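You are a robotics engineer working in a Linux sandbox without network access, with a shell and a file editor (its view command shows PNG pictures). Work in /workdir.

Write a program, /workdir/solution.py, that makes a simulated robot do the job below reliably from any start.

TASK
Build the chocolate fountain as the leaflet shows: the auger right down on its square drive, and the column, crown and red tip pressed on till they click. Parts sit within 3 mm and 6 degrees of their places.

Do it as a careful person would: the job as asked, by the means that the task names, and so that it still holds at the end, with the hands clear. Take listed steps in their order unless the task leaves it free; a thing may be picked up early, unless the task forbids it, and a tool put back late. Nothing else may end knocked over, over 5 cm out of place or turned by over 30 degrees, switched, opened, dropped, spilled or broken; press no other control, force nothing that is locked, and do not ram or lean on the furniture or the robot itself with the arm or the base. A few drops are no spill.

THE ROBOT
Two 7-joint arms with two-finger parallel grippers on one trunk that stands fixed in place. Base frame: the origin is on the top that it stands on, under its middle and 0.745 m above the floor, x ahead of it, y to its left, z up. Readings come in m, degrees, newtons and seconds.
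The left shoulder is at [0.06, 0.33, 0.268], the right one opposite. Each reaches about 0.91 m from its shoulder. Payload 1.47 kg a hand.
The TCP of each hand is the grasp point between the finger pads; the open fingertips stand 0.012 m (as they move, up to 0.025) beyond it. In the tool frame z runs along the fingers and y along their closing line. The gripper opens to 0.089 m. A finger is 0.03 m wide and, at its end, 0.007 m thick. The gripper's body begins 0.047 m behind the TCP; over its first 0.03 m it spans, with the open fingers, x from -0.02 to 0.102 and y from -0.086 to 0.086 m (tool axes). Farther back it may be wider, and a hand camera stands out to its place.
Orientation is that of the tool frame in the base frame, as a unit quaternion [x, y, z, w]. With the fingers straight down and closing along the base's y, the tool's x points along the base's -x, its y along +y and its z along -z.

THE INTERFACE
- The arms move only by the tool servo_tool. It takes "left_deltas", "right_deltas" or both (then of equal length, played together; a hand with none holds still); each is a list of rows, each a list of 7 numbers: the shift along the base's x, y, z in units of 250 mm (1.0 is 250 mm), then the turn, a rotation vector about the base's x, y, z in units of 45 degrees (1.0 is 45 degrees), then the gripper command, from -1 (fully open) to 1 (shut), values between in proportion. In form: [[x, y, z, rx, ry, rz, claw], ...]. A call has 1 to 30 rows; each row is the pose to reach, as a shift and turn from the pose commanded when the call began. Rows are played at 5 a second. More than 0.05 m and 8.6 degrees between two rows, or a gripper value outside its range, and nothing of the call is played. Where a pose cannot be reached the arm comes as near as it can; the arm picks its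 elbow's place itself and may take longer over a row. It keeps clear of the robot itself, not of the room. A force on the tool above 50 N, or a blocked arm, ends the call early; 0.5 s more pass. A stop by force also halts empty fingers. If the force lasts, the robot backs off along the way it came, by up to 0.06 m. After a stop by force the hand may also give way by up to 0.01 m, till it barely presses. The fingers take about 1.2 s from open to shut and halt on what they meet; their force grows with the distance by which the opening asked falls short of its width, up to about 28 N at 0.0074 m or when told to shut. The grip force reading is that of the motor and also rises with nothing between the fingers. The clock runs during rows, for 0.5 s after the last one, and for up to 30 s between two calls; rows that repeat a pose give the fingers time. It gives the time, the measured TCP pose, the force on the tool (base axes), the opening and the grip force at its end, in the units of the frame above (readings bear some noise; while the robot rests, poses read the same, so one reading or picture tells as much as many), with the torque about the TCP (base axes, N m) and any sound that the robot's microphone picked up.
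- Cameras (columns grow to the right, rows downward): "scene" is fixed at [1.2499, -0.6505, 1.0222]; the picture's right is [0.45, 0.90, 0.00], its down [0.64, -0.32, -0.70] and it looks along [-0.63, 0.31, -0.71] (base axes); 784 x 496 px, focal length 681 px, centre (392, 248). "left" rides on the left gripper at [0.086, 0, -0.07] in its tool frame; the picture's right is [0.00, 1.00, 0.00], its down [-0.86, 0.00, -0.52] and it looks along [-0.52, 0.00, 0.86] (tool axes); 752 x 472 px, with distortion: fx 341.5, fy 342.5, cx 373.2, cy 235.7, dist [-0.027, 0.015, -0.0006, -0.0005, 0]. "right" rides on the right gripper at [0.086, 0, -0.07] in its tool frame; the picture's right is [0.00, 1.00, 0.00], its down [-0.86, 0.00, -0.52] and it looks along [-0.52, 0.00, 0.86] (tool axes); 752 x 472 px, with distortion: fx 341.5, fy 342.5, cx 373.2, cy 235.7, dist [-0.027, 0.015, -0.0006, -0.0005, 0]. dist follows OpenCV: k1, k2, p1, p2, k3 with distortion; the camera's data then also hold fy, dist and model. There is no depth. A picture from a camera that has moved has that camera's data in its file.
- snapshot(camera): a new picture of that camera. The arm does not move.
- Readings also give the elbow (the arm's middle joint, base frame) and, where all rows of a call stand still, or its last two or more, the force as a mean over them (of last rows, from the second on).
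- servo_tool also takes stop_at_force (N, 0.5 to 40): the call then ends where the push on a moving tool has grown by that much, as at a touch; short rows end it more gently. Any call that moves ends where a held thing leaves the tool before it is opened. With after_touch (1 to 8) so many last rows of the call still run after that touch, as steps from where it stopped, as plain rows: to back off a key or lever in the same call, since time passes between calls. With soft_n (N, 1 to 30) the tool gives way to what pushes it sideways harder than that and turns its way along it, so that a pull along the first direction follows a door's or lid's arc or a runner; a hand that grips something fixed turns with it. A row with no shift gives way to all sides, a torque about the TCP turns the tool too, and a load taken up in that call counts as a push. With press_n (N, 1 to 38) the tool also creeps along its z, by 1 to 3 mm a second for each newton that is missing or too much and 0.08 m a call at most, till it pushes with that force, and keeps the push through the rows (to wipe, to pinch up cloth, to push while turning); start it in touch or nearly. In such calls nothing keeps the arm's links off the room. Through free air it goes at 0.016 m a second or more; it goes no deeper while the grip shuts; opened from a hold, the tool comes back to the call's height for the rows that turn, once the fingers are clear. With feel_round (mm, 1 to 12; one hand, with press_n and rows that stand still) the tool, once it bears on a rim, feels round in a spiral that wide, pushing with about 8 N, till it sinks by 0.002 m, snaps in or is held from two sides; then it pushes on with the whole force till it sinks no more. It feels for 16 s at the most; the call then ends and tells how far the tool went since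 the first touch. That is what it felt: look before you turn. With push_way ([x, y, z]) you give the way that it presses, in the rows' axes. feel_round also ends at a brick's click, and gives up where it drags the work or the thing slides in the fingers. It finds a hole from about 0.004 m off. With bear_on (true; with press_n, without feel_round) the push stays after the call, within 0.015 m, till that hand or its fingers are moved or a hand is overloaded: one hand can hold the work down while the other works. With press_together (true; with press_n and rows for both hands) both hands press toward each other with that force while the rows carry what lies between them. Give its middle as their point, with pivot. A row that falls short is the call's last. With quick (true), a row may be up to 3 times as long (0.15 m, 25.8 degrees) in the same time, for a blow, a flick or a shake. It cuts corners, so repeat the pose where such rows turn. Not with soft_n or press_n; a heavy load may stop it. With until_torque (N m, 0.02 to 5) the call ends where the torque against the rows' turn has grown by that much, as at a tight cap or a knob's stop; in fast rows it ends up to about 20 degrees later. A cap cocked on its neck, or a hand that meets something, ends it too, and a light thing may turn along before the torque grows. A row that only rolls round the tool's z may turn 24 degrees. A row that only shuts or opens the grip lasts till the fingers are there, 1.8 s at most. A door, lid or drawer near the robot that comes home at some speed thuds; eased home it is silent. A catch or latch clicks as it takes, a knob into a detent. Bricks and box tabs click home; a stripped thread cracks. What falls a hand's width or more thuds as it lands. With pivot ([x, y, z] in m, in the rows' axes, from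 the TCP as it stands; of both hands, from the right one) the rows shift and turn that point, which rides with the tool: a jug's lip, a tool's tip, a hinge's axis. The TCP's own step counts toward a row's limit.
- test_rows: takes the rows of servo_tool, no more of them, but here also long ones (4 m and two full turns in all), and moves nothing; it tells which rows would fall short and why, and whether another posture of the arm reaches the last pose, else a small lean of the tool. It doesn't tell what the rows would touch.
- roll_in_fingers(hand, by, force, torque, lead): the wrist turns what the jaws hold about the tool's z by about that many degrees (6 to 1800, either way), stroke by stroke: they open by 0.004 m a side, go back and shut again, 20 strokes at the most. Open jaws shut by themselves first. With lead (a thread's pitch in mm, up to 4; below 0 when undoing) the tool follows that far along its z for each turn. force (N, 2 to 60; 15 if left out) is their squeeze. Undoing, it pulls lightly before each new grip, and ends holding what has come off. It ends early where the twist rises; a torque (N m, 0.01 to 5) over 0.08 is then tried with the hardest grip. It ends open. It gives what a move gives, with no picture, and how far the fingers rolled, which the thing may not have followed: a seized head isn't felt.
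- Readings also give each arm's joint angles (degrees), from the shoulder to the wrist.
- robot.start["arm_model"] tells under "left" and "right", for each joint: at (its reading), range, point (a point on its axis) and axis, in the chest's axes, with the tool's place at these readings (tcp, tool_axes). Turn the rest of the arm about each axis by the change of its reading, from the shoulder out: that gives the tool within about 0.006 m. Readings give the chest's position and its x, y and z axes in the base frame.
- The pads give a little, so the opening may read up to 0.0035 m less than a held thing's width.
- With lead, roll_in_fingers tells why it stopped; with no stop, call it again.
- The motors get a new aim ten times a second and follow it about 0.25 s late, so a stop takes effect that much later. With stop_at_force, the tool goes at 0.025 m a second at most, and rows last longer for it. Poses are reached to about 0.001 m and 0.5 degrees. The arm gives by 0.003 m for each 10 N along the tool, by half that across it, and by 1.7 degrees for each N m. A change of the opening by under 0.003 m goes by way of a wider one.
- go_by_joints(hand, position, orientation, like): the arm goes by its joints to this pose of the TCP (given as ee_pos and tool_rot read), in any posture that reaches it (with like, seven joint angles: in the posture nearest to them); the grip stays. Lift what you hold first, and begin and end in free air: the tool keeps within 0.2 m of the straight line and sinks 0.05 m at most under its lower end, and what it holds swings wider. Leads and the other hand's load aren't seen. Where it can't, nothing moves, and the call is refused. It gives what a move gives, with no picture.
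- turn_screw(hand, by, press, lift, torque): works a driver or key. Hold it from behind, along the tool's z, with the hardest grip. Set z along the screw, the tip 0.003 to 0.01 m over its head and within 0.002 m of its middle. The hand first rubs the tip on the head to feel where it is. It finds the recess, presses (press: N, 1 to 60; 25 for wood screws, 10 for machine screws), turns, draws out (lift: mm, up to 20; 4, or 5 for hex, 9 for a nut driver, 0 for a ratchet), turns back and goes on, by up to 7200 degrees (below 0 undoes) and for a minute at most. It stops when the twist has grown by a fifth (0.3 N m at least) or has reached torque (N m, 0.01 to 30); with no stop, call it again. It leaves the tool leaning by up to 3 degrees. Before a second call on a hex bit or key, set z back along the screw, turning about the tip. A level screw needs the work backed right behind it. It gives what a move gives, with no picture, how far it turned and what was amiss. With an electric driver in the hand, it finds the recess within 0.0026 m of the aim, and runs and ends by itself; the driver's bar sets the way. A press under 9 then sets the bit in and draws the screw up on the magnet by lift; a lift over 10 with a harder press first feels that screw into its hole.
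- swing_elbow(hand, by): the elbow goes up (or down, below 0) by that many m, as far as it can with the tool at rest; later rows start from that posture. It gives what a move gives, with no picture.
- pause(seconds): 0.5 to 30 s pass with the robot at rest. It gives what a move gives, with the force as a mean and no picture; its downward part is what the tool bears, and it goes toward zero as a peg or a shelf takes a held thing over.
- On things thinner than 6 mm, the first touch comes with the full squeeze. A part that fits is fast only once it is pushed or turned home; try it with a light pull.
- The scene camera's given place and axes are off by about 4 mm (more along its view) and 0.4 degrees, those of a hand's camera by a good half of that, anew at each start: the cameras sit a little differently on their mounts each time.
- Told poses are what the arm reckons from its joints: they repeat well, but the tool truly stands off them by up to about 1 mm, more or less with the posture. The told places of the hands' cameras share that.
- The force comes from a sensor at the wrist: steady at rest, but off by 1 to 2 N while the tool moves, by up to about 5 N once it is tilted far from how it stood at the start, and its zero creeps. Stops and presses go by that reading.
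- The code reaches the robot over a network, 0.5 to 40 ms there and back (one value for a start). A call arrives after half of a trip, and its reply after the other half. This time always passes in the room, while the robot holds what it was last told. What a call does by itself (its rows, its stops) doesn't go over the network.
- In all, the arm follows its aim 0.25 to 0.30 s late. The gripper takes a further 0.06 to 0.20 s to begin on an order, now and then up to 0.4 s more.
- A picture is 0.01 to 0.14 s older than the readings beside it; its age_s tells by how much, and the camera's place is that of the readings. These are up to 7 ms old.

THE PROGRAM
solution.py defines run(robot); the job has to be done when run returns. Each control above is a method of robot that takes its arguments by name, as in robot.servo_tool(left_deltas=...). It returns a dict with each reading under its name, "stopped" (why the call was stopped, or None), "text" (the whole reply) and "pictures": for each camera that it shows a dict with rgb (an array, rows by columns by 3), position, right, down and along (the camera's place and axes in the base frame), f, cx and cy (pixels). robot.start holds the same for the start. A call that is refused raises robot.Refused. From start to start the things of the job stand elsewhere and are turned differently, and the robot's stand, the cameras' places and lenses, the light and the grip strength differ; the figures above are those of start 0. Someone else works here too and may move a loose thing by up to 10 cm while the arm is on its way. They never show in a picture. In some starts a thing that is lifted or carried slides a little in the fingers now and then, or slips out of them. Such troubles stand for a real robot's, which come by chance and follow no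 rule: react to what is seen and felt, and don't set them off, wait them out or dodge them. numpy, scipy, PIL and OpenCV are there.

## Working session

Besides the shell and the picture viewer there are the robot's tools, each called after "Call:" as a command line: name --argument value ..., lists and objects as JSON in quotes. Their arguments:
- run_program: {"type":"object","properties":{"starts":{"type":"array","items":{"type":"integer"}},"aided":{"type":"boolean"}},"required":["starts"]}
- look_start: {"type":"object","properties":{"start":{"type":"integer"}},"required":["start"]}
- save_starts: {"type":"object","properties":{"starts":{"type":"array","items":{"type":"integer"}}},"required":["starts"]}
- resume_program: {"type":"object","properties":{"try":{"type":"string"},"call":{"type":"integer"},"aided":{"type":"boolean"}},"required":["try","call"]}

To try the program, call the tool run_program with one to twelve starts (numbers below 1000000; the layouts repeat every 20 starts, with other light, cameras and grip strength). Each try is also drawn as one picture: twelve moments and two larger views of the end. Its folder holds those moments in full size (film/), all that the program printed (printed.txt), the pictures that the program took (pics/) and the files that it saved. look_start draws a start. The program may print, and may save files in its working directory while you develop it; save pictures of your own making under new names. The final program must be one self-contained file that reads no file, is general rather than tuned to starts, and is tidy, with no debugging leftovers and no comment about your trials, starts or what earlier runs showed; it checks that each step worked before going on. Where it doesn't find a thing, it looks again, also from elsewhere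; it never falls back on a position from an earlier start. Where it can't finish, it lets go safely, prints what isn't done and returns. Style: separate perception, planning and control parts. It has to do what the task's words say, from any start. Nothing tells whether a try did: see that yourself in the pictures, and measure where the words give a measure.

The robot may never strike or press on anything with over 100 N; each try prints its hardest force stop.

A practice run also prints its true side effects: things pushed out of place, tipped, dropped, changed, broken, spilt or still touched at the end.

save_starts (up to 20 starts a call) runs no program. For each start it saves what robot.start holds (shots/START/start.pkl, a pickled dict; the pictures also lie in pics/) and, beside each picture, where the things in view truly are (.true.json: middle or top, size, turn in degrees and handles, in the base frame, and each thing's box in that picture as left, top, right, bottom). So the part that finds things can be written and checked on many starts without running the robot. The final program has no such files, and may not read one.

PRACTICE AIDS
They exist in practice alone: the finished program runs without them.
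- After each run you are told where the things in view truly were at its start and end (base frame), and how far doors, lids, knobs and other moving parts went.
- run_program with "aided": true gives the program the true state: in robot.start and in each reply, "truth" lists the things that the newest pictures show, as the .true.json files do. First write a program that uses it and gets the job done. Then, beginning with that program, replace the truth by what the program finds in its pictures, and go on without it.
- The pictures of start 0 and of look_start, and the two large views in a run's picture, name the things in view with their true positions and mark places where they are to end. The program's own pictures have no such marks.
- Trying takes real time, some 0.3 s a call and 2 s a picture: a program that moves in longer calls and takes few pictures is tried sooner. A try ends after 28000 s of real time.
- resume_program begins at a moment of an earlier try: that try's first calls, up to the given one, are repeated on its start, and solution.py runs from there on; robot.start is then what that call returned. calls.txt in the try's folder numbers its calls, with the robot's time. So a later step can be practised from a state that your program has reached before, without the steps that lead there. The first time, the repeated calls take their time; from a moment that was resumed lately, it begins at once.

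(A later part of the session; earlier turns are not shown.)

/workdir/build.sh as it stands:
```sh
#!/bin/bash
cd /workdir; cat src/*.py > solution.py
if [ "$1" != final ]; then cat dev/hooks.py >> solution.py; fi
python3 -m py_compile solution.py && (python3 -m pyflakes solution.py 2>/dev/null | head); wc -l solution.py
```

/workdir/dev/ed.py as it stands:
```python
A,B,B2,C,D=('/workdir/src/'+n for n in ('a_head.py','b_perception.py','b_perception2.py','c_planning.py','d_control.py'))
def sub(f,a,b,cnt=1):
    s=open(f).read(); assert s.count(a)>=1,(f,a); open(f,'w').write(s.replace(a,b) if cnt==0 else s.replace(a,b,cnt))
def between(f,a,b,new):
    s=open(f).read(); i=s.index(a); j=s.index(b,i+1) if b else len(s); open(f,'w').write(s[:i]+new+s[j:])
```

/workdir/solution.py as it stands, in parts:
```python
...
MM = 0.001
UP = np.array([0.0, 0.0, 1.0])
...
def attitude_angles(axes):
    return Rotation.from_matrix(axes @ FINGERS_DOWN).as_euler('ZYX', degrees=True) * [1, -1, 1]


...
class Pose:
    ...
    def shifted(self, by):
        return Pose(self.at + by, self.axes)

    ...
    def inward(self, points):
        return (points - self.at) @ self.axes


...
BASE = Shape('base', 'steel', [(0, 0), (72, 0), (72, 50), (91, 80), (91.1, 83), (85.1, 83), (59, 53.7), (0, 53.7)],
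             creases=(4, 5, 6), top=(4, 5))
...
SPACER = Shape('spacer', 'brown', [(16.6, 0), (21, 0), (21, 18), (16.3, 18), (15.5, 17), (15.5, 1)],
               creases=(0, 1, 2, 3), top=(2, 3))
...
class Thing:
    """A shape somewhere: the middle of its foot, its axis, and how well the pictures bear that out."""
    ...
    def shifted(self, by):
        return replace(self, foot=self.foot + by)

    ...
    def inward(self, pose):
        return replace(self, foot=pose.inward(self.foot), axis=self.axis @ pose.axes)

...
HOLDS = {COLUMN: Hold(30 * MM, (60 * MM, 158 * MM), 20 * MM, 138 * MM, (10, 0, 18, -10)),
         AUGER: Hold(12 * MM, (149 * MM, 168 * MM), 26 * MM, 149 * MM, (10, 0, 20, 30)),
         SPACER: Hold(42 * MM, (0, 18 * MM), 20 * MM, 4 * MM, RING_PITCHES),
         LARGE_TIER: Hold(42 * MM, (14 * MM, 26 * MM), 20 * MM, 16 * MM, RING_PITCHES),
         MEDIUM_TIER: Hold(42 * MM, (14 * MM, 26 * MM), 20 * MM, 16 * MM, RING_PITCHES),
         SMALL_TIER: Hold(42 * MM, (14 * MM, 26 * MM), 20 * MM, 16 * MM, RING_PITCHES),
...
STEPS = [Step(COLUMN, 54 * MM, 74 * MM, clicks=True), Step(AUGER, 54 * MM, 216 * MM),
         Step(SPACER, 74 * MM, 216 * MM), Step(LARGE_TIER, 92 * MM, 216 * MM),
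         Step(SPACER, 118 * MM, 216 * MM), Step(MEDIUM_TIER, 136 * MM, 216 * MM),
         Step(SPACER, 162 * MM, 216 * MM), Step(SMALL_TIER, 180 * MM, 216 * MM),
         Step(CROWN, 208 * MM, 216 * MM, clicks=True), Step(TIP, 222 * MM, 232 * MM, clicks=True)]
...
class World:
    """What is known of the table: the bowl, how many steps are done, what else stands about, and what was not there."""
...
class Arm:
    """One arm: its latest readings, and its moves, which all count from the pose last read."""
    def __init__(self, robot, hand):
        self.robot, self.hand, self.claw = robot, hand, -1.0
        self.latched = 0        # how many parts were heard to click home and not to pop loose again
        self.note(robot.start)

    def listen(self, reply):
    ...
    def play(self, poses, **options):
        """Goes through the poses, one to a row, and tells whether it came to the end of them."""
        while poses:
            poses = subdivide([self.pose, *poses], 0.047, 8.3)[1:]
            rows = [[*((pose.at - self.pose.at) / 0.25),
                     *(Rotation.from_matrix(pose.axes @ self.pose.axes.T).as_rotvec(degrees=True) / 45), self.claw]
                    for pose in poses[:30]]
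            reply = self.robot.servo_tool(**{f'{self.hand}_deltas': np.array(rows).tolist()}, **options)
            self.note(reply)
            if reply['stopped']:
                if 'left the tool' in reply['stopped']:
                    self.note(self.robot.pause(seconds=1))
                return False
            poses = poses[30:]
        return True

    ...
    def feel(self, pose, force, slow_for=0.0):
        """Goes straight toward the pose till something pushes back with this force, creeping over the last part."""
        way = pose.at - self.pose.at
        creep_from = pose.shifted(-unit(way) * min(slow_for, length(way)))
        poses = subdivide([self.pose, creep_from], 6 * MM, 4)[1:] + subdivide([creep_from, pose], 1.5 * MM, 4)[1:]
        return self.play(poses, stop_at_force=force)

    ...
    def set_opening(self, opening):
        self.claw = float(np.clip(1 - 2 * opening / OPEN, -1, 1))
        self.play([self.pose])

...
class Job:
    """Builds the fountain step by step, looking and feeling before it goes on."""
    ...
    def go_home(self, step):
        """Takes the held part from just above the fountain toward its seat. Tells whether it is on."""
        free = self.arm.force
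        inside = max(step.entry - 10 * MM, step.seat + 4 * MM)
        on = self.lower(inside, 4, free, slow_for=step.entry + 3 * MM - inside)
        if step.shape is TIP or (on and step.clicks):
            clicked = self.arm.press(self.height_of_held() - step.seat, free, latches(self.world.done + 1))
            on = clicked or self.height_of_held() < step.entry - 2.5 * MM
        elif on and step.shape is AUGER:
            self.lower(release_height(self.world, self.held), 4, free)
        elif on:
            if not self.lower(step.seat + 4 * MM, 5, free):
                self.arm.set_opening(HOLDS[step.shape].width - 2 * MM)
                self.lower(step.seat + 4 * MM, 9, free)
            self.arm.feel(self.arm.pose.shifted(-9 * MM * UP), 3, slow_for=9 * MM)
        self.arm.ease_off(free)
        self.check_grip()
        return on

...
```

```bash
cd /workdir; grep -c "set_opening<go_home" runs/0[23]*/log.txt | grep -v ":0"; grep -h -B3 -A6 "set_opening<go_home" runs/0[23]*/log.txt | cut -c1-170 | head -70; echo; grep -h "feel<lower<go_home" runs/031*/log.txt | grep "w4[0-2]" | awk '{print}' | grep -c . ; grep -h "feel<lower<go_home" runs/031*/log.txt | grep "w4[0-2]" | grep stopped | cut -c1-150
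```

```text
runs/022_start3178/log.txt:1
runs/022_start3180/log.txt:1
137.7 #76 feel<lower<go_home [ 541.2 -248.4  180. ] [-105.2   42.7    0.4] F [ 0.9 -1.4 -0.9] w41.8 q   foot[ 538.9 -254.2  148.5] stopped in row 6 (right hand): the forc
139.8 #77 feel<lower<go_home [ 540.8 -248.4  150.7] [-105.1   42.6    0.3] F [ 1.3 -1.6 -0.8] w41.8 q   foot[ 538.5 -254.1  119.2] stopped in row 7 (right hand): the forc
141.0 #78 feel<lower<go_home [ 541.5 -248.2  145.4] [-105.3   42.9    0.6] F [ 0.8 -1.2 -0.9] w41.8 q   foot[ 539.3 -254.1  113.9] stopped in row 3 (right hand): the forc
142.3 #79 set_opening<go_home<put_on [ 541.4 -248.4  146.3] [-105.1   42.5    0.1] F [ 0.6 -2.6 -0.1] w41.8 q   foot[ 539.  -254.   114.8]  
144.2 #80 feel<lower<go_home [ 541.6 -247.4  119. ] [-105.2   42.5    0.2] F [ 0.9 -0.9 -0.1] w41.8 q   foot[ 539.3 -253.    87.5]  
146.1 #81 feel<go_home<put_on [ 541.2 -247.5  114.3] [-105.2   42.5    0.2] F [ 0.5 -0.4 -0.6] w41.8 q   foot[ 538.9 -253.1   82.8] stopped in row 7 (right hand): the for
147.0 #82 set_opening<let_go<put_on [ 541.3 -247.5  114.4] [-105.2   42.5    0.2] F [ 0.7 -0.3 -0.4] w51.5 q    
147.0 #83 LOOK 16 put_on
147.0 #83    locate find_on_fountain<find_on_fountain<put_on spacer@[ 538.6 -253.9   83.8] t0.3 s0.70 err[-1.4  0.2 -0.2] tt0 moved [-0.6 -0.1 -0.2] 0.3deg
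147.0 #83    on fountain spacer True
--
270.0 #143 move<lower<go_home [ 493.7 -249.3  216.5] [-120.3   42.5   -0.1] F [-1.4 -1.9  1.2] w41.6 q   foot[ 491.3 -256.5  185.3]  
271.2 #144 feel<lower<go_home [ 493.7 -249.4  209.7] [-120.1   42.4   -0.2] F [-1.  -0.1  0.5] w41.6 q   foot[ 491.3 -256.5  178.5] stopped in row 3 (right hand): the for
273.1 #145 feel<lower<go_home [ 493.5 -249.3  183. ] [-120.2   42.3   -0.1] F [-0.4 -0.1  0.3] w41.6 q   foot[ 491.2 -256.4  151.8] stopped in row 6 (right hand): the for
274.4 #146 set_opening<go_home<put_on [ 493.7 -249.2  183.8] [-120.2   42.5   -0.1] F [-1.8 -1.7  1.2] w41.6 q   foot[ 491.3 -256.4  152.6]  
276.0 #147 feel<lower<go_home [ 494.1 -248.4  163. ] [-120.3   42.4   -0.1] F [-0.4  0.2  0.8] w41.2 q   foot[ 491.7 -255.5  131.8]  
278.0 #148 feel<go_home<put_on [ 493.6 -248.8  157.2] [-120.2   42.4   -0.2] F [-0.2  0.5  0.7] w41.2 q   foot[ 491.2 -255.9  126. ] stopped in row 7 (right hand): the fo
279.1 #149 set_opening<let_go<put_on [ 493.7 -248.9  157.3] [-120.2   42.4   -0.2] F [-0.4  0.6  0.6] w52.0 q    
279.1 #150 LOOK 29 put_on
279.1 #150    locate find_on_fountain<find_on_fountain<put_on spacer@[ 491.  -256.4  127.4] t0.2 s0.73 err[ 1.  -1.4 -0.6] tt0 moved [-0.6 -0.6 -0.6] 0.2deg
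279.1 #150    on fountain spacer True

147
186.5 #100 feel<lower<go_home [ 485.4 -249.9  254.6] [-44.8  42.   -0.2] F [-1.1  0.3  0.9] w41.3 q   foot[ 491.4 -254.1  222.5] stopped in row 9 (rig
191.3 #102 feel<lower<go_home [ 485.4 -250.   194.9] [-44.6  42.1  -0.2] F [-1.2 -0.1  1.2] w41.3 q   foot[ 491.4 -254.2  162.8] stopped in row 11 (ri
195.0 #103 feel<lower<go_home [ 485.4 -249.9  124.6] [-44.6  42.1  -0.2] F [-1.  -0.1  0.8] w41.3 q   foot[ 491.4 -254.1   92.5] stopped in row 14 (ri
```

```bash
cd /workdir; python3 - <<'E'
import sys; sys.path.insert(0,'dev')
from ed import *
sub(D,'''        self.latched = 0        # how many parts were heard to click home and not to pop loose again
''','''        self.latched = 0        # how many parts were heard to click home and not to pop loose again
        self.stops = 0          # how many moves have ended early
''')
sub(D,'''            if reply['stopped']:
                if 'left the tool' ''','''            if reply['stopped']:
                self.stops += 1
                if 'left the tool' ''')
sub(D,'''        """Takes the held part from just above the fountain toward its seat. Tells whether it is on."""
        free = self.arm.force
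''','''        """Takes the held part from just above the fountain toward its seat. Tells whether it is on.

        A ring that rubs on the column is held loosely from there on, so that it can right itself.
        """
        free, stops = self.arm.force, self.arm.stops
''')
sub(D,'''            if not self.lower(step.seat + 4 * MM, 5, free):
                self.arm.set_opening(HOLDS[step.shape].width - 2 * MM)
                self.lower(step.seat + 4 * MM, 9, free)
''','''            if self.arm.stops > stops or not self.lower(step.seat + 4 * MM, 5, free):
                self.arm.set_opening(HOLDS[step.shape].width - 2 * MM)
                self.lower(step.seat + 4 * MM, 9, free, slow_for=1.0)
''')
E
./build.sh; cat >> solution.py <<'E'
_gh = Job.go_home
def _go_home(self, step):
    lower = self.lower
    def l(*a, **k):
        self.arm.stops += 1
        return lower(*a, **k)
    self.lower = l
    try: return _gh(self, step)
    finally: del self.lower
Job.go_home = _go_home
E
python3 -m py_compile solution.py
```

```text
2269 solution.py
```

Call:
run_program --starts '[601,620,622]'

```text
start 601: the program ran to its end; ended at 509 s after 273 calls; force stops 0; side effects: none; picture: runs/049_start601/film.png
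truly, at the start (base frame, m): white auger middle [0.82, -0.085, 0.099], turned 0.0 degrees; brown spacer middle [0.311, -0.26, 0.019], turned -165.0 degrees; large fountain tier middle [0.48, -0.1, 0.023], turned 0.0 degrees; brown spacer middle [0.347, -0.172, 0.019], turned 64.0 degrees; medium fountain tier middle [0.702, -0.091, 0.023], turned 74.0 degrees; brown spacer middle [0.731, -0.375, 0.009], turned 118.0 degrees; small fountain tier middle [0.308, -0.018, 0.019], turned 173.0 degrees; fountain column middle [0.37, -0.38, 0.081], turned -67.0 degrees; copper crown middle [0.732, -0.213, 0.019], turned -22.0 degrees; red auger tip middle [0.605, -0.107, 0.02], turned 41.0 degrees; chocolate fountain leaflet middle [0.692, 0.104, 0.133], turned 1.0 degrees; chocolate fountain base middle [0.59, -0.255, 0.052], turned 0.0 degrees; blue party board middle [0.59, -0.195, 0.028], turned 0.0 degrees
truly, at the end (base frame, m): white auger middle [0.59, -0.256, 0.153], turned 90.0 degrees; brown spacer middle [0.59, -0.255, 0.093], turned -180.0 degrees; large fountain tier middle [0.59, -0.256, 0.115], turned 0.0 degrees; brown spacer middle [0.59, -0.254, 0.181], turned 95.0 degrees; medium fountain tier middle [0.59, -0.255, 0.159], turned 45.0 degrees; small fountain tier middle [0.59, -0.255, 0.203], turned 120.0 degrees; fountain column middle [0.59, -0.255, 0.145], turned -67.0 degrees; copper crown middle [0.59, -0.255, 0.227], turned 37.0 degrees; red auger tip middle [0.59, -0.256, 0.242], turned 43.0 degrees; chocolate fountain base middle [0.59, -0.255, 0.052], turned 0.0 degrees
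The fountain is built.
t 509.3 wall 1049 looks 47

start 620: the program ran to its end; ended at 419 s after 225 calls; force stops 0; side effects: none; picture: runs/049_start620/film.png
truly, at the start (base frame, m): white auger middle [0.72, -0.085, 0.099], turned 0.0 degrees; brown spacer middle [0.199, -0.093, 0.019], turned 35.0 degrees; large fountain tier middle [0.38, -0.1, 0.023], turned 0.0 degrees; brown spacer middle [0.172, -0.174, 0.016], turned 14.0 degrees; medium fountain tier middle [0.605, -0.089, 0.023], turned -80.0 degrees; brown spacer middle [0.767, -0.156, 0.019], turned -120.0 degrees; small fountain tier middle [0.181, -0.29, 0.023], turned -130.0 degrees; fountain column middle [0.262, -0.316, 0.091], turned -94.0 degrees; copper crown middle [0.645, -0.305, 0.019], turned 0.0 degrees; red auger tip middle [0.663, -0.248, 0.02], turned 118.0 degrees; chocolate fountain leaflet middle [0.51, 0.127, 0.133], turned 1.0 degrees; chocolate fountain base middle [0.49, -0.255, 0.052], turned 0.0 degrees; blue party board middle [0.49, -0.195, 0.028], turned 0.0 degrees
truly, at the end (base frame, m): white auger middle [0.49, -0.255, 0.153], turned -2.0 degrees; large fountain tier middle [0.49, -0.255, 0.115], turned 30.0 degrees; medium fountain tier middle [0.49, -0.256, 0.159], turned -90.0 degrees; brown spacer middle [0.49, -0.255, 0.181], turned -118.0 degrees; small fountain tier middle [0.49, -0.255, 0.203], turned -104.0 degrees; fountain column middle [0.49, -0.255, 0.145], turned -95.0 degrees; copper crown middle [0.49, -0.255, 0.227], turned -1.0 degrees; red auger tip middle [0.49, -0.255, 0.242], turned 118.0 degrees; chocolate fountain base middle [0.49, -0.255, 0.052], turned 0.0 degrees; chocolate fountain leaflet middle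 [0.51, 0.127, 0.133], turned 1.0 degrees; blue party board middle [0.49, -0.195, 0.028], turned 0.0 degrees
The fountain is built.
t 419.4 wall 867 looks 44

start 622: the program ran to its end; ended at 490 s after 257 calls; force stops 0; side effects: none; picture: runs/049_start622/film.png
truly, at the start (base frame, m): white auger middle [0.82, -0.085, 0.099], turned 0.0 degrees; brown spacer middle [0.356, -0.374, 0.009], turned -144.0 degrees; large fountain tier middle [0.48, -0.1, 0.023], turned 0.0 degrees; brown spacer middle [0.338, -0.194, 0.019], turned -169.0 degrees; medium fountain tier middle [0.68, -0.095, 0.023], turned 0.0 degrees; brown spacer middle [0.878, -0.187, 0.019], turned 9.0 degrees; small fountain tier middle [0.294, -0.083, 0.023], turned 70.0 degrees; fountain column middle [0.459, -0.366, 0.081], turned 64.0 degrees; copper crown middle [0.75, -0.355, 0.018], turned 50.0 degrees; red auger tip middle [0.718, -0.211, 0.02], turned -108.0 degrees; chocolate fountain leaflet middle [0.639, 0.08, 0.133], turned 1.0 degrees; chocolate fountain base middle [0.59, -0.255, 0.052], turned 0.0 degrees
truly, at the end (base frame, m): white auger middle [0.59, -0.255, 0.153], turned 96.0 degrees; large fountain tier middle [0.59, -0.255, 0.115], turned -13.0 degrees; brown spacer middle [0.591, -0.255, 0.137], turned -135.0 degrees; medium fountain tier middle [0.59, -0.255, 0.159], turned -30.0 degrees; brown spacer middle [0.59, -0.255, 0.181], turned -68.0 degrees; small fountain tier middle [0.59, -0.255, 0.203], turned 0.0 degrees; fountain column middle [0.59, -0.255, 0.145], turned 64.0 degrees; copper crown middle [0.59, -0.255, 0.227], turned 54.0 degrees; red auger tip middle [0.59, -0.255, 0.242], turned -104.0 degrees; chocolate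 fountain base middle [0.59, -0.255, 0.052], turned 0.0 degrees
The fountain is built.
t 489.6 wall 997 looks 50
```

```bash
cd /workdir; for s in 601 620 622; do echo $s; grep -h -A3 "set_opening<go_home" runs/049_start$s/log.txt | cut -c1-165 | grep -v "^--" | awk '{print}' | head -30; grep -h "HEARD\|SETBACK" runs/049_start$s/log.txt | cut -c1-60,150-260; done
```

```text
601
197.4 #105 set_opening<go_home<put_on [ 590.9 -263.3  249.2] [105.   41.2   0.2] F [-0.5 -0.4 -1.2] w40.5 q   foot[ 586.5 -257.   215.7]  HEARD thud
203.9 #106 feel<lower<l [ 591.1 -263.2  206.5] [105.   41.2   0.2] F [-0.5 -0.6 -1. ] w40.5 q   foot[ 586.7 -256.9  173. ]  
210.5 #107 feel<lower<l [ 590.7 -262.9  161. ] [105.   41.2   0.2] F [-0.6 -0.5 -0.7] w40.5 q   foot[ 586.3 -256.6  127.5]  
216.4 #108 feel<lower<l [ 590.7 -263.1  122.2] [105.   41.2   0.2] F [-0.1 -0.6 -0.5] w40.5 q   foot[ 586.3 -256.8   88.7]  
251.0 #129 set_opening<go_home<put_on [ 583.7 -251.1  262. ] [-45.1  41.8   0.5] F [-0.3 -0.4 -0.1] w39.6 q   foot[ 588.9 -255.8  216.4]  
257.5 #130 feel<lower<l [ 583.9 -251.1  218.6] [-45.1  41.8   0.5] F [-0.2 -0.1 -0.2] w39.6 q   foot[ 589.1 -255.8  173. ]  
264.1 #131 feel<lower<l [ 583.5 -251.5  174.6] [-45.2  41.8   0.7] F [-0.2 -0.2  0. ] w39.6 q   foot[ 588.7 -256.1  129. ]  
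267.6 #132 feel<lower<l [ 584.  -250.1  152.8] [-44.9  42.    0.3] F [0.1 0.6 2.9] w40.5 q   foot[ 589.2 -255.   107.2]  
303.4 #154 set_opening<go_home<put_on [ 584.  -263.9  251.6] [60.7 42.1 -0.5] F [ 0.   0.9 -1.9] w42.1 q   foot[ 587.3 -255.   215.8]  
309.9 #155 feel<lower<l [ 583.8 -263.8  208.2] [60.7 42.1 -0.5] F [-0.2  0.5 -0.6] w42.1 q   foot[ 587.1 -254.9  172.4]  
315.9 #156 feel<lower<l [ 584.2 -263.9  167.7] [60.6 42.1 -0.2] F [-3.2  0.6  0. ] w42.1 q   foot[ 587.4 -254.9  131.9]  
316.9 #157 move<lower<l [ 584.  -263.9  167.3] [60.5 42.  -0.3] F [-1.6 -0.6 -1.6] w42.1 q   foot[ 587.3 -255.1  131.5]  
354.3 #178 set_opening<go_home<put_on [ 583.9 -251.3  262.8] [-44.8  42.3  -0.3] F [-0.2 -0.2 -0.2] w42.1 q   foot[ 589.2 -256.7  215.9]  
360.9 #179 feel<lower<l [ 583.9 -251.2  218.9] [-44.6  42.3  -0.3] F [-0.4  0.2  0.3] w42.1 q   foot[ 589.2 -256.5  172. ]  
364.4 #180 feel<lower<l [ 583.8 -251.2  196.9] [-45.1  42.3  -0.3] F [-0.1  0.1 -0.1] w42.1 q   foot[ 589.1 -256.6  150. ]  
366.5 #181 feel<go_home<put_on [ 583.9 -250.7  189.8] [-45.2  42.3  -0.2] F [-0.1 -0.2  0.1] w42.1 q   foot[ 589.3 -256.1  142.9] stopped in row 7 (right hand): the 
391.5 #197 set_opening<go_home<put_on [ 589.7 -250.9  249.7] [-90.1  39.9  -0.1] F [-0.2  0.5  0.2] w42.1 q   foot[ 590.  -257.4  216.3]  
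397.7 #198 feel<lower<l [ 589.5 -250.6  209.4] [-90.1  39.9  -0.1] F [-0.1  0.6  0.4] w42.1 q   foot[ 589.8 -257.1  176. ]  
399.8 #199 feel<go_home<put_on [ 589.9 -250.5  203.1] [-90.1  39.9  -0.1] F [-0.1  0.6  0.5] w42.1 q   foot[ 590.2 -257.   169.7] stopped in row 7 (right hand): the 
400.9 #200 set_opening<let_go<put_on [ 589.9 -250.4  203. ] [-90.1  39.9  -0.1] F [-0.2  0.6  0.2] w52.4 q    
427.7 #219 set_opening<go_home<put_on [ 590.8 -263.3  260.4] [104.6  42.6   0.3] F [-0.6 -0.4 -1. ] w40.5 q   foot[ 586.3 -257.4  216.4]  
431.5 #220 feel<lower<l [ 591.2 -263.5  238.3] [104.6  42.6   0.5] F [-0.8 -0.8 -0.7] w40.5 q   foot[ 586.6 -257.6  194.3]  
433.4 #221 feel<go_home<put_on [ 591.3 -263.6  229.3] [104.6  42.6   0.5] F [-0.8 -0.8  0.5] w40.5 q   foot[ 586.7 -257.7  185.3]  
434.6 #222 set_opening<let_go<put_on [ 591.3 -263.6  229.2] [104.6  42.6   0.5] F [-0.9 -0.6 -1. ] w52.4 q    
104.6 #47 move<press<go_home [ 587.5 -257.1  227.9] [-119.9 
197.4 #105 set_opening<go_home<put_on [ 590.9 -263.3  249.2]
458.8 #238 feel<press<go_home [ 590.5 -257.7  248.6] [135.  ght hand): the force on the tool changed by as muc HEARD snap
490.6 #263 move<press<go_home [ 589.6 -255.5  263.1] [-120.1
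620
136.1 #68 set_opening<go_home<put_on [ 492.9 -250.6  247.5] [-120.5   41.5    0.6] F [ 0.1  0.1 -0.1] w40.3 q   foot[ 490.2 -257.1  215.9]  
142.7 #69 feel<lower<l [ 492.8 -249.9  204.5] [-120.5   41.5    0.6] F [0.1 0.3 0.2] w40.3 q   foot[ 490.1 -256.4  172.9]  
149.2 #70 feel<lower<l [ 492.5 -251.4  159.7] [-120.5   41.5    0.6] F [0.2 0.  0. ] w40.3 q   foot[ 489.8 -257.9  128.1]  
155.2 #71 feel<lower<l [ 493.2 -250.4  119.8] [-120.5   41.5    0.6] F [0.3 0.5 0.7] w40.3 q   foot[ 490.5 -256.9   88.2]  
183.0 #91 set_opening<go_home<put_on [ 493.3 -250.1  259.8] [-120.2   42.7    0.4] F [ 0.3  0.2 -0.9] w42.0 q   foot[ 490.5 -257.1  216.6]  
189.5 #92 feel<lower<l [ 493.8 -250.2  216.7] [-120.2   42.7    0.4] F [ 0.1  0.  -0.9] w42.0 q   foot[ 491.  -257.2  173.5]  
196.1 #93 feel<lower<l [ 493.1 -250.5  171.3] [-120.2   42.7    0.4] F [ 0.2  0.  -1. ] w42.0 q   foot[ 490.3 -257.5  128.1]  
199.6 #94 feel<lower<l [ 493.4 -250.   149. ] [-120.2   42.7    0.4] F [ 0.1  0.2 -0.5] w42.0 q   foot[ 490.6 -257.   105.8]  
226.4 #110 set_opening<go_home<put_on [ 492.9 -250.8  246.8] [-119.4   42.3   -1. ] F [ 0.5 -0.3 -0.3] w42.0 q   foot[ 490.1 -257.1  215.6]  
232.9 #111 feel<lower<l [ 493.1 -251.3  203.3] [-119.2   42.3   -1.1] F [0.2 0.1 0.1] w42.0 q   foot[ 490.3 -257.6  172.1]  
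238.9 #112 feel<lower<l [ 493.2 -250.8  164. ] [-119.4   42.3   -1. ] F [ 0.2 -1.2  0.1] w42.0 q   foot[ 490.4 -257.1  132.8]  
240.2 #113 feel<go_home<put_on [ 492.6 -250.9  162.4] [-119.3   42.2   -1. ] F [ 0.7 -0.8 -0.4] w42.0 q   foot[ 489.8 -257.2  131.2] stopped in row 4 (right hand): t
264.9 #129 set_opening<go_home<put_on [ 483.7 -250.2  260.1] [-44.8  42.   -0.1] F [0.5 0.  0. ] w40.0 q   foot[ 488.6 -255.4  216. ]  
271.4 #130 feel<lower<l [ 484.2 -250.4  216.8] [-44.8  42.   -0.1] F [0.3 0.2 0.1] w40.0 q   foot[ 489.1 -255.6  172.7]  
275.0 #131 feel<lower<l [ 483.7 -249.8  194.5] [-44.8  42.   -0.1] F [0.2 0.  1.1] w40.3 q   foot[ 488.6 -255.   150.4]  
276.8 #132 feel<go_home<put_on [ 483.5 -249.8  188.6] [-44.8  42.   -0.2] F [ 0.5  0.3 -0.3] w40.3 q   foot[ 488.4 -255.1  144.5] stopped in row 6 (right hand): the 
313.8 #156 set_opening<go_home<put_on [ 487.8 -264.8  247.7] [74.8 42.7  0.1] F [0.1 0.1 0.3] w39.7 q   foot[ 489.1 -257.   216.3]  
319.9 #157 feel<lower<l [ 488.  -265.1  208.4] [74.8 42.8  0.2] F [-1.3  0.4  3.7] w41.2 q   foot[ 489.3 -257.2  177. ]  
321.3 #158 feel<go_home<put_on [ 487.8 -264.9  206.6] [74.7 42.6  0.2] F [-0.1  0.4  0.1] w40.9 q   foot[ 489.  -257.1  175.2] stopped in row 4 (right hand): the for
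322.5 #159 set_opening<let_go<put_on [ 487.8 -264.9  206.6] [74.7 42.6  0.2] F [-0.1  0.5  0.2] w51.9 q    
345.7 #173 set_opening<go_home<put_on [ 492.2 -250.4  261.1] [-119.7   41.9   -0.1] F [0.3 0.2 0.1] w40.0 q   foot[ 489.4 -256.8  216.6]  
349.6 #174 feel<lower<l [ 492.3 -250.7  238.7] [-119.7   41.9   -0.1] F [0.1 0.1 1.8] w40.9 q   foot[ 489.5 -257.1  194.2]  
351.0 #175 feel<go_home<put_on [ 492.5 -250.6  236.2] [-119.8   41.9   -0.2] F [ 0.3  0.1 -0.5] w40.3 q   foot[ 489.6 -256.9  191.7] stopped in row 4 (right hand): t
352.0 #176 set_opening<let_go<put_on [ 492.5 -250.6  236.2] [-119.8   41.9   -0.2] F [0.3 0.3 0.4] w52.5 q    
 69.9 #31 feel<press<go_home [ 490.5 -256.2  228.7] [164.9  ght hand): the force on the tool changed by as mu HEARD snap
378.6 #195 feel<press<go_home [ 490.4 -256.8  246. ] [119.8 ght hand): the force on the tool changed by as muc HEARD snap
404.7 #216 move<press<go_home [ 491.3 -257.   263.3] [120.1 
622
217.1 #110 set_opening<go_home<put_on [ 589.3 -263.8  247.7] [89.6 41.7  0.6] F [ 0.7 -0.7 -0.3] w41.6 q   foot[ 590.3 -255.7  215.5]  
223.6 #111 feel<lower<l [ 589.7 -263.5  204.7] [89.6 41.6  0.7] F [ 0.6 -0.2 -0.3] w41.6 q   foot[ 590.7 -255.5  172.5]  
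230.2 #112 feel<lower<l [ 589.2 -263.8  158.5] [89.7 41.8  0.5] F [1.7 0.2 0. ] w41.6 q   foot[ 590.2 -255.6  126.3]  
235.9 #113 feel<lower<l [ 589.2 -264.   121.3] [89.8 41.8  0.3] F [1.8 1.2 0.9] w41.6 q   foot[ 590.3 -255.8   89.1]  
268.9 #131 set_opening<go_home<put_on [ 585.3 -250.9  259.6] [-44.7  42.4  -0.1] F [ 0.2 -0.6 -0.8] w42.0 q   foot[ 591.3 -255.2  215.8]  
275.4 #132 feel<lower<l [ 585.3 -251.3  216.7] [-44.7  42.4  -0.2] F [ 0.6 -0.9 -1.1] w42.0 q   foot[ 591.3 -255.6  172.9]  
282.0 #133 feel<lower<l [ 585.5 -251.1  172.1] [-45.1  42.2   0.5] F [ 0.9 -1.  -0.6] w42.0 q   foot[ 591.7 -255.   128.3]  
285.5 #134 feel<lower<l [ 585.1 -250.5  149.8] [-44.7  42.4  -0.1] F [ 1.5 -1.1 -1.1] w42.0 q   foot[ 591.1 -254.8  106. ]  
310.3 #150 set_opening<go_home<put_on [ 590.6 -247.7  249.2] [-90.1  42.    0.1] F [ 0.6 -0.8  0.1] w40.4 q   foot[ 592.5 -255.4  216.4]  
316.8 #151 feel<lower<l [ 589.9 -247.8  205.4] [-90.   41.9   0. ] F [ 0.6 -0.7  0.3] w40.4 q   foot[ 591.7 -255.4  172.6]  
323.0 #152 feel<lower<l [ 590.8 -247.5  165.3] [-89.9  42.   -0.1] F [-1.7 -0.7  0.9] w40.8 q   foot[ 592.5 -255.2  132.5]  
323.9 #153 move<lower<l [ 590.6 -247.5  165.3] [-90.   42.    0.1] F [-0.6 -0.6  0.1] w40.4 q   foot[ 592.4 -255.2  132.5]  
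348.9 #169 set_opening<go_home<put_on [ 586.7 -251.6  265.9] [-45.   41.2  -0.3] F [ 0.6 -0.7  0.3] w40.0 q   foot[ 592.  -255.7  215.7]  
355.4 #170 feel<lower<l [ 587.1 -251.6  222.4] [-45.   41.2  -0.3] F [ 0.6 -1.   0.1] w40.0 q   foot[ 592.4 -255.7  172.2]  
358.9 #171 feel<lower<l [ 586.  -251.5  200.7] [-45.   41.2  -0.3] F [ 0.6 -1.3  0.5] w40.0 q   foot[ 591.3 -255.6  150.5]  
360.4 #172 feel<go_home<put_on [ 586.5 -251.4  198.8] [-45.1  41.2  -0.3] F [ 0.6 -1.2 -0.5] w40.4 q   foot[ 591.8 -255.5  148.6] stopped in row 5 (right hand): the 
383.1 #187 set_opening<go_home<put_on [ 586.6 -249.3  248.1] [-60.   42.2  -0.2] F [ 0.6 -1.2  0.3] w41.6 q   foot[ 591.8 -254.5  215.9]  
389.2 #188 feel<lower<l [ 586.4 -249.2  207.7] [-60.   42.2  -0.2] F [ 0.5 -0.8 -0.1] w41.6 q   foot[ 591.6 -254.4  175.5]  
391.1 #189 feel<go_home<put_on [ 586.7 -249.5  203.3] [-60.   42.2  -0.2] F [ 0.4 -1.   0.7] w41.6 q   foot[ 591.9 -254.7  171.1] stopped in row 7 (right hand): the 
392.0 #190 set_opening<let_go<put_on [ 586.7 -249.5  203.2] [-60.   42.2  -0.2] F [ 0.8 -0.8  0.4] w52.4 q    
415.9 #205 set_opening<go_home<put_on [ 591.7 -264.2  259.1] [105.1  41.8   0.2] F [ 0.6 -0.8  0.2] w39.6 q   foot[ 590.4 -255.2  215.5]  
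419.6 #206 feel<lower<l [ 591.8 -265.3  238.2] [105.2  41.9   0. ] F [ 0.7 -0.9  1.5] w40.4 q   foot[ 590.5 -256.2  194.6]  
421.0 #207 feel<go_home<put_on [ 591.7 -265.4  236. ] [105.2  41.9   0.2] F [ 1.1 -0.7 -0.3] w40.4 q   foot[ 590.3 -256.3  192.4] stopped in row 4 (right hand): the 
422.1 #208 set_opening<let_go<put_on [ 591.7 -265.   237.2] [105.1  41.9   0. ] F [ 0.8 -0.9  0. ] w52.4 q    
135.2 #63 move<press<go_home [ 591.6 -255.   229.2] [-165.1 
448.0 #227 feel<press<go_home [ 589.5 -255.5  248. ] [150.2 ght hand): the force on the tool changed by as muc HEARD snap
473.5 #247 move<press<go_home [ 592.6 -255.   264.4] [164.9 
```

```bash
cd /workdir; python3 - <<'E'
import sys; sys.path.insert(0,'dev')
from ed import *
sub(D,'''        A ring that rubs on the column is held loosely from there on, so that it can right itself.
''','''        A ring that rubs as it enters creeps on down the column; one that sticks is held loosely so that it rights itself.
''')
sub(D,'''            if self.arm.stops > stops or not self.lower(step.seat + 4 * MM, 5, free):
                self.arm.set_opening(HOLDS[step.shape].width - 2 * MM)
                self.lower(step.seat + 4 * MM, 9, free, slow_for=1.0)
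''','''            creep = step.entry if self.arm.stops > stops else 0.0
            if not self.lower(step.seat + 4 * MM, 4.5, free, slow_for=creep):
                self.arm.set_opening(HOLDS[step.shape].width - 3 * MM)
                self.lower(step.seat + 4 * MM, 9, free, slow_for=step.entry)
''')
E
./build.sh final; cat >> solution.py <<'E'

def run(robot):
    np.set_printoptions(precision=1, suppress=True)
    job = Job(robot); arm = job.arm; arm.claw = 1.0; free = np.array([-0.5, -0.6, -1.0])
    job.world = World(base=Thing(BASE, np.array([0.59, -0.255, 0.01])), done=4)
    job.held = Thing(SPACER, np.array([0.588, -0.255, 0.2165])).inward(arm.pose)
    note = Arm.note
    def n(self, r):
        note(self, r)
        print(r['time_s'], arm.pose.at * 1e3, attitude_angles(arm.pose.axes), arm.force, r['right_torque'], arm.opening, r['right_gripper_force'], 'HEARD', r.get('heard'), (r.get('stopped') or '')[:20])
    Arm.note = n
    step = STEPS[4]
    if not job.lower(step.seat + 4 * MM, 4.5, free, slow_for=step.entry):
        arm.set_opening(HOLDS[step.shape].width - 3 * MM)
        job.lower(step.seat + 4 * MM, 9, free, slow_for=step.entry)
    arm.feel(arm.pose.shifted(-9 * MM * UP), 3, slow_for=9 * MM)
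E
python3 -m py_compile solution.py
```

```text
2130 solution.py
```

Call:
resume_program --try "038_start601" --call 141

```text
start 601: the program ran to its end; ended at 289 s after 8 calls; force stops 0; side effects: choc spacer is still touched; picture: runs/050_start601/film.png
truly, at the start (base frame, m): white auger middle [0.82, -0.085, 0.099], turned 0.0 degrees; brown spacer middle [0.311, -0.26, 0.019], turned -165.0 degrees; large fountain tier middle [0.48, -0.1, 0.023], turned 0.0 degrees; brown spacer middle [0.347, -0.172, 0.019], turned 64.0 degrees; medium fountain tier middle [0.702, -0.091, 0.023], turned 74.0 degrees; brown spacer middle [0.731, -0.375, 0.009], turned 118.0 degrees; small fountain tier middle [0.308, -0.018, 0.019], turned 173.0 degrees; fountain column middle [0.37, -0.38, 0.081], turned -67.0 degrees; copper crown middle [0.732, -0.213, 0.019], turned -22.0 degrees; red auger tip middle [0.605, -0.107, 0.02], turned 41.0 degrees; chocolate fountain leaflet middle [0.692, 0.104, 0.133], turned 1.0 degrees; chocolate fountain base middle [0.59, -0.255, 0.052], turned 0.0 degrees; blue party board middle [0.59, -0.195, 0.028], turned 0.0 degrees
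truly, at the end (base frame, m): white auger middle [0.59, -0.256, 0.153], turned 92.0 degrees; large fountain tier middle [0.59, -0.256, 0.115], turned 0.0 degrees; brown spacer middle [0.347, -0.172, 0.019], turned 64.0 degrees; medium fountain tier middle [0.702, -0.091, 0.023], turned 74.0 degrees; brown spacer middle [0.59, -0.256, 0.138], turned 118.0 degrees; small fountain tier middle [0.308, -0.018, 0.019], turned 173.0 degrees; fountain column middle [0.59, -0.255, 0.145], turned -66.0 degrees; copper crown middle [0.355, -0.098, 0.019], turned 69.0 degrees; red auger tip middle [0.605, -0.107, 0.02], turned 41.0 degrees; chocolate fountain base middle [0.59, -0.255, 0.052], turned 0.0 degrees; blue party board middle [0.59, -0.195, 0.028], turned 0.0 degrees; chocolate fountain leaflet middle [0.692, 0.104, 0.133], turned 1.0 degrees
271.8 [ 584.6 -263.4  232.8] [59.6 42.  -0. ] [ 0.9  1.5 -0.6] [0.3, -0.22, -0.05] 0.0421 27.3 HEARD None stopped in row 16 (r
272.8 [ 584.5 -263.4  232.7] [59.6 42.  -0. ] [ 0.9  1.4 -0.6] [0.31, -0.21, -0.03] 0.0421 27.5 HEARD None 
276.7 [ 584.2 -263.3  212.3] [59.6 41.9  0.1] [ 1.5  1.8 -2.1] [0.28, -0.22, -0.06] 0.0421 27.0 HEARD None stopped in row 17 (r
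277.7 [ 584.1 -263.3  212.4] [59.6 41.9  0.1] [ 1.2  1.9 -2. ] [0.28, -0.23, -0.07] 0.0421 27.9 HEARD None 
280.5 [ 584.6 -263.2  202. ] [59.7 42.1  0.2] [-0.4  0.3 -1.6] [0.21, -0.18, -0.05] 0.0421 27.0 HEARD None stopped in row 12 (r
285.9 [ 584.6 -263.3  169.3] [59.7 42.2  0.1] [0.5 1.6 0.4] [0.31, -0.23, -0.06] 0.0421 26.7 HEARD None 
286.8 [ 584.8 -263.2  167.4] [59.6 42.1  0.4] [-2.2  0.6 -1.3] [0.3, -0.18, -0.02] 0.0421 27.5 HEARD None 
288.9 [ 584.6 -263.2  161.5] [59.8 42.1  0. ] [-1.  -0.8 -1.6] [0.27, -0.21, -0.04] 0.0421 27.2 HEARD None stopped in row 7 (ri
```

```bash
cd /workdir; ./build.sh final; cp -r src src_v11; cp solution.py tmp/final_v11.py; md5sum solution.py; awk 'length > 125' solution.py | head; diff src_v10/d_control.py src/d_control.py
```

```text
2130 solution.py
9e8cfdf43a3e646766a482b6c326baed  solution.py
    miss, by_thing, by_camera = (values - np.multiply.outer(by_turn, share @ values) for values in (miss, by_thing, by_camera))
    shown = [contour(part, view, [*(other for other in parts if other is not part), *others]).weights.sum() for part in rigid]
    """For each pixel, how far the view is free of known things; 0 on their edges, the board's, the leaflet and the fingers."""
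            pixels, further = np.split(local[..., :2] / local[..., 2:] * np.float32(view.focal) + np.float32(view.centre), 2, 1)
            marks[some] += ((view.agreement(pixels, normals, blur) + 0.4 * (coloured[view.index(pixels)] - 1)) * seen).mean(1)
    in_place = seated.shape in missing and find_on_fountain(seated, views, world.things, 0.3 if seated.shape is AUGER else 0.45)
        doubtful = [thing for thing in standing if thing.shape is shape and not any(overlap(thing, other) for other in found)]
            values = best[:, None] + random.normal(size=(len(best), 25, 7)) * np.linspace(0, step, 25)[:, None] * (high - low)
    options += [[a, *(stances[1:-1] + random.normal(size=(len(stances) - 2, 6)) * [0.05, 0.05, 0.01, 20, 10, 0]), stances[-1]]
            pose = grip.pose.turned(turn_onto(planned.axis, thing.axis), planned.middle).shifted(thing.middle - planned.middle)
24a25
>         self.stops = 0          # how many moves have ended early
47a49
>                 self.stops += 1
321,322c323,327
<         """Takes the held part from just above the fountain toward its seat. Tells whether it is on."""
<         free = self.arm.force
---
>         """Takes the held part from just above the fountain toward its seat. Tells whether it is on.
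> 
>         A ring that rubs as it enters creeps on down the column; one that sticks is held loosely so that it rights itself.
>         """
>         free, stops = self.arm.force, self.arm.stops
331,333c336,339
<             if not self.lower(step.seat + 4 * MM, 5, free):
<                 self.arm.set_opening(HOLDS[step.shape].width - 2 * MM)
<                 self.lower(step.seat + 4 * MM, 9, free)
---
>             creep = step.entry if self.arm.stops > stops else 0.0
>             if not self.lower(step.seat + 4 * MM, 4.5, free, slow_for=creep):
>                 self.arm.set_opening(HOLDS[step.shape].width - 3 * MM)
>                 self.lower(step.seat + 4 * MM, 9, free, slow_for=step.entry)
417,418c423,424
<     def check_latches(self):
<         """Counts the last step as not done after all if a part has popped loose since its click."""
---
>     def latch_again(self):
>         """Sees to a part that has popped loose since its click: the last one put on if that clicks, else the column."""
420c426
<         if self.arm.latched < latches(done) and STEPS[done - 1].clicks:
---
>         if STEPS[done - 1].clicks:
422a429,432
>         if self.held:
>             self.set_down()
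>         else:
>             self.press_from_above(STEPS[0])
452,455c462,466
<                 self.check_latches()
<                 if self.world.done == len(STEPS):
<                     return
<                 if fresh:
---
>                 if not fresh:
>                     self.start_afresh()
>                 elif self.arm.latched < latches(self.world.done):
>                     self.latch_again()
>                 elif self.world.done < len(STEPS):
458c469
<                     self.start_afresh()
---
>                     return
```

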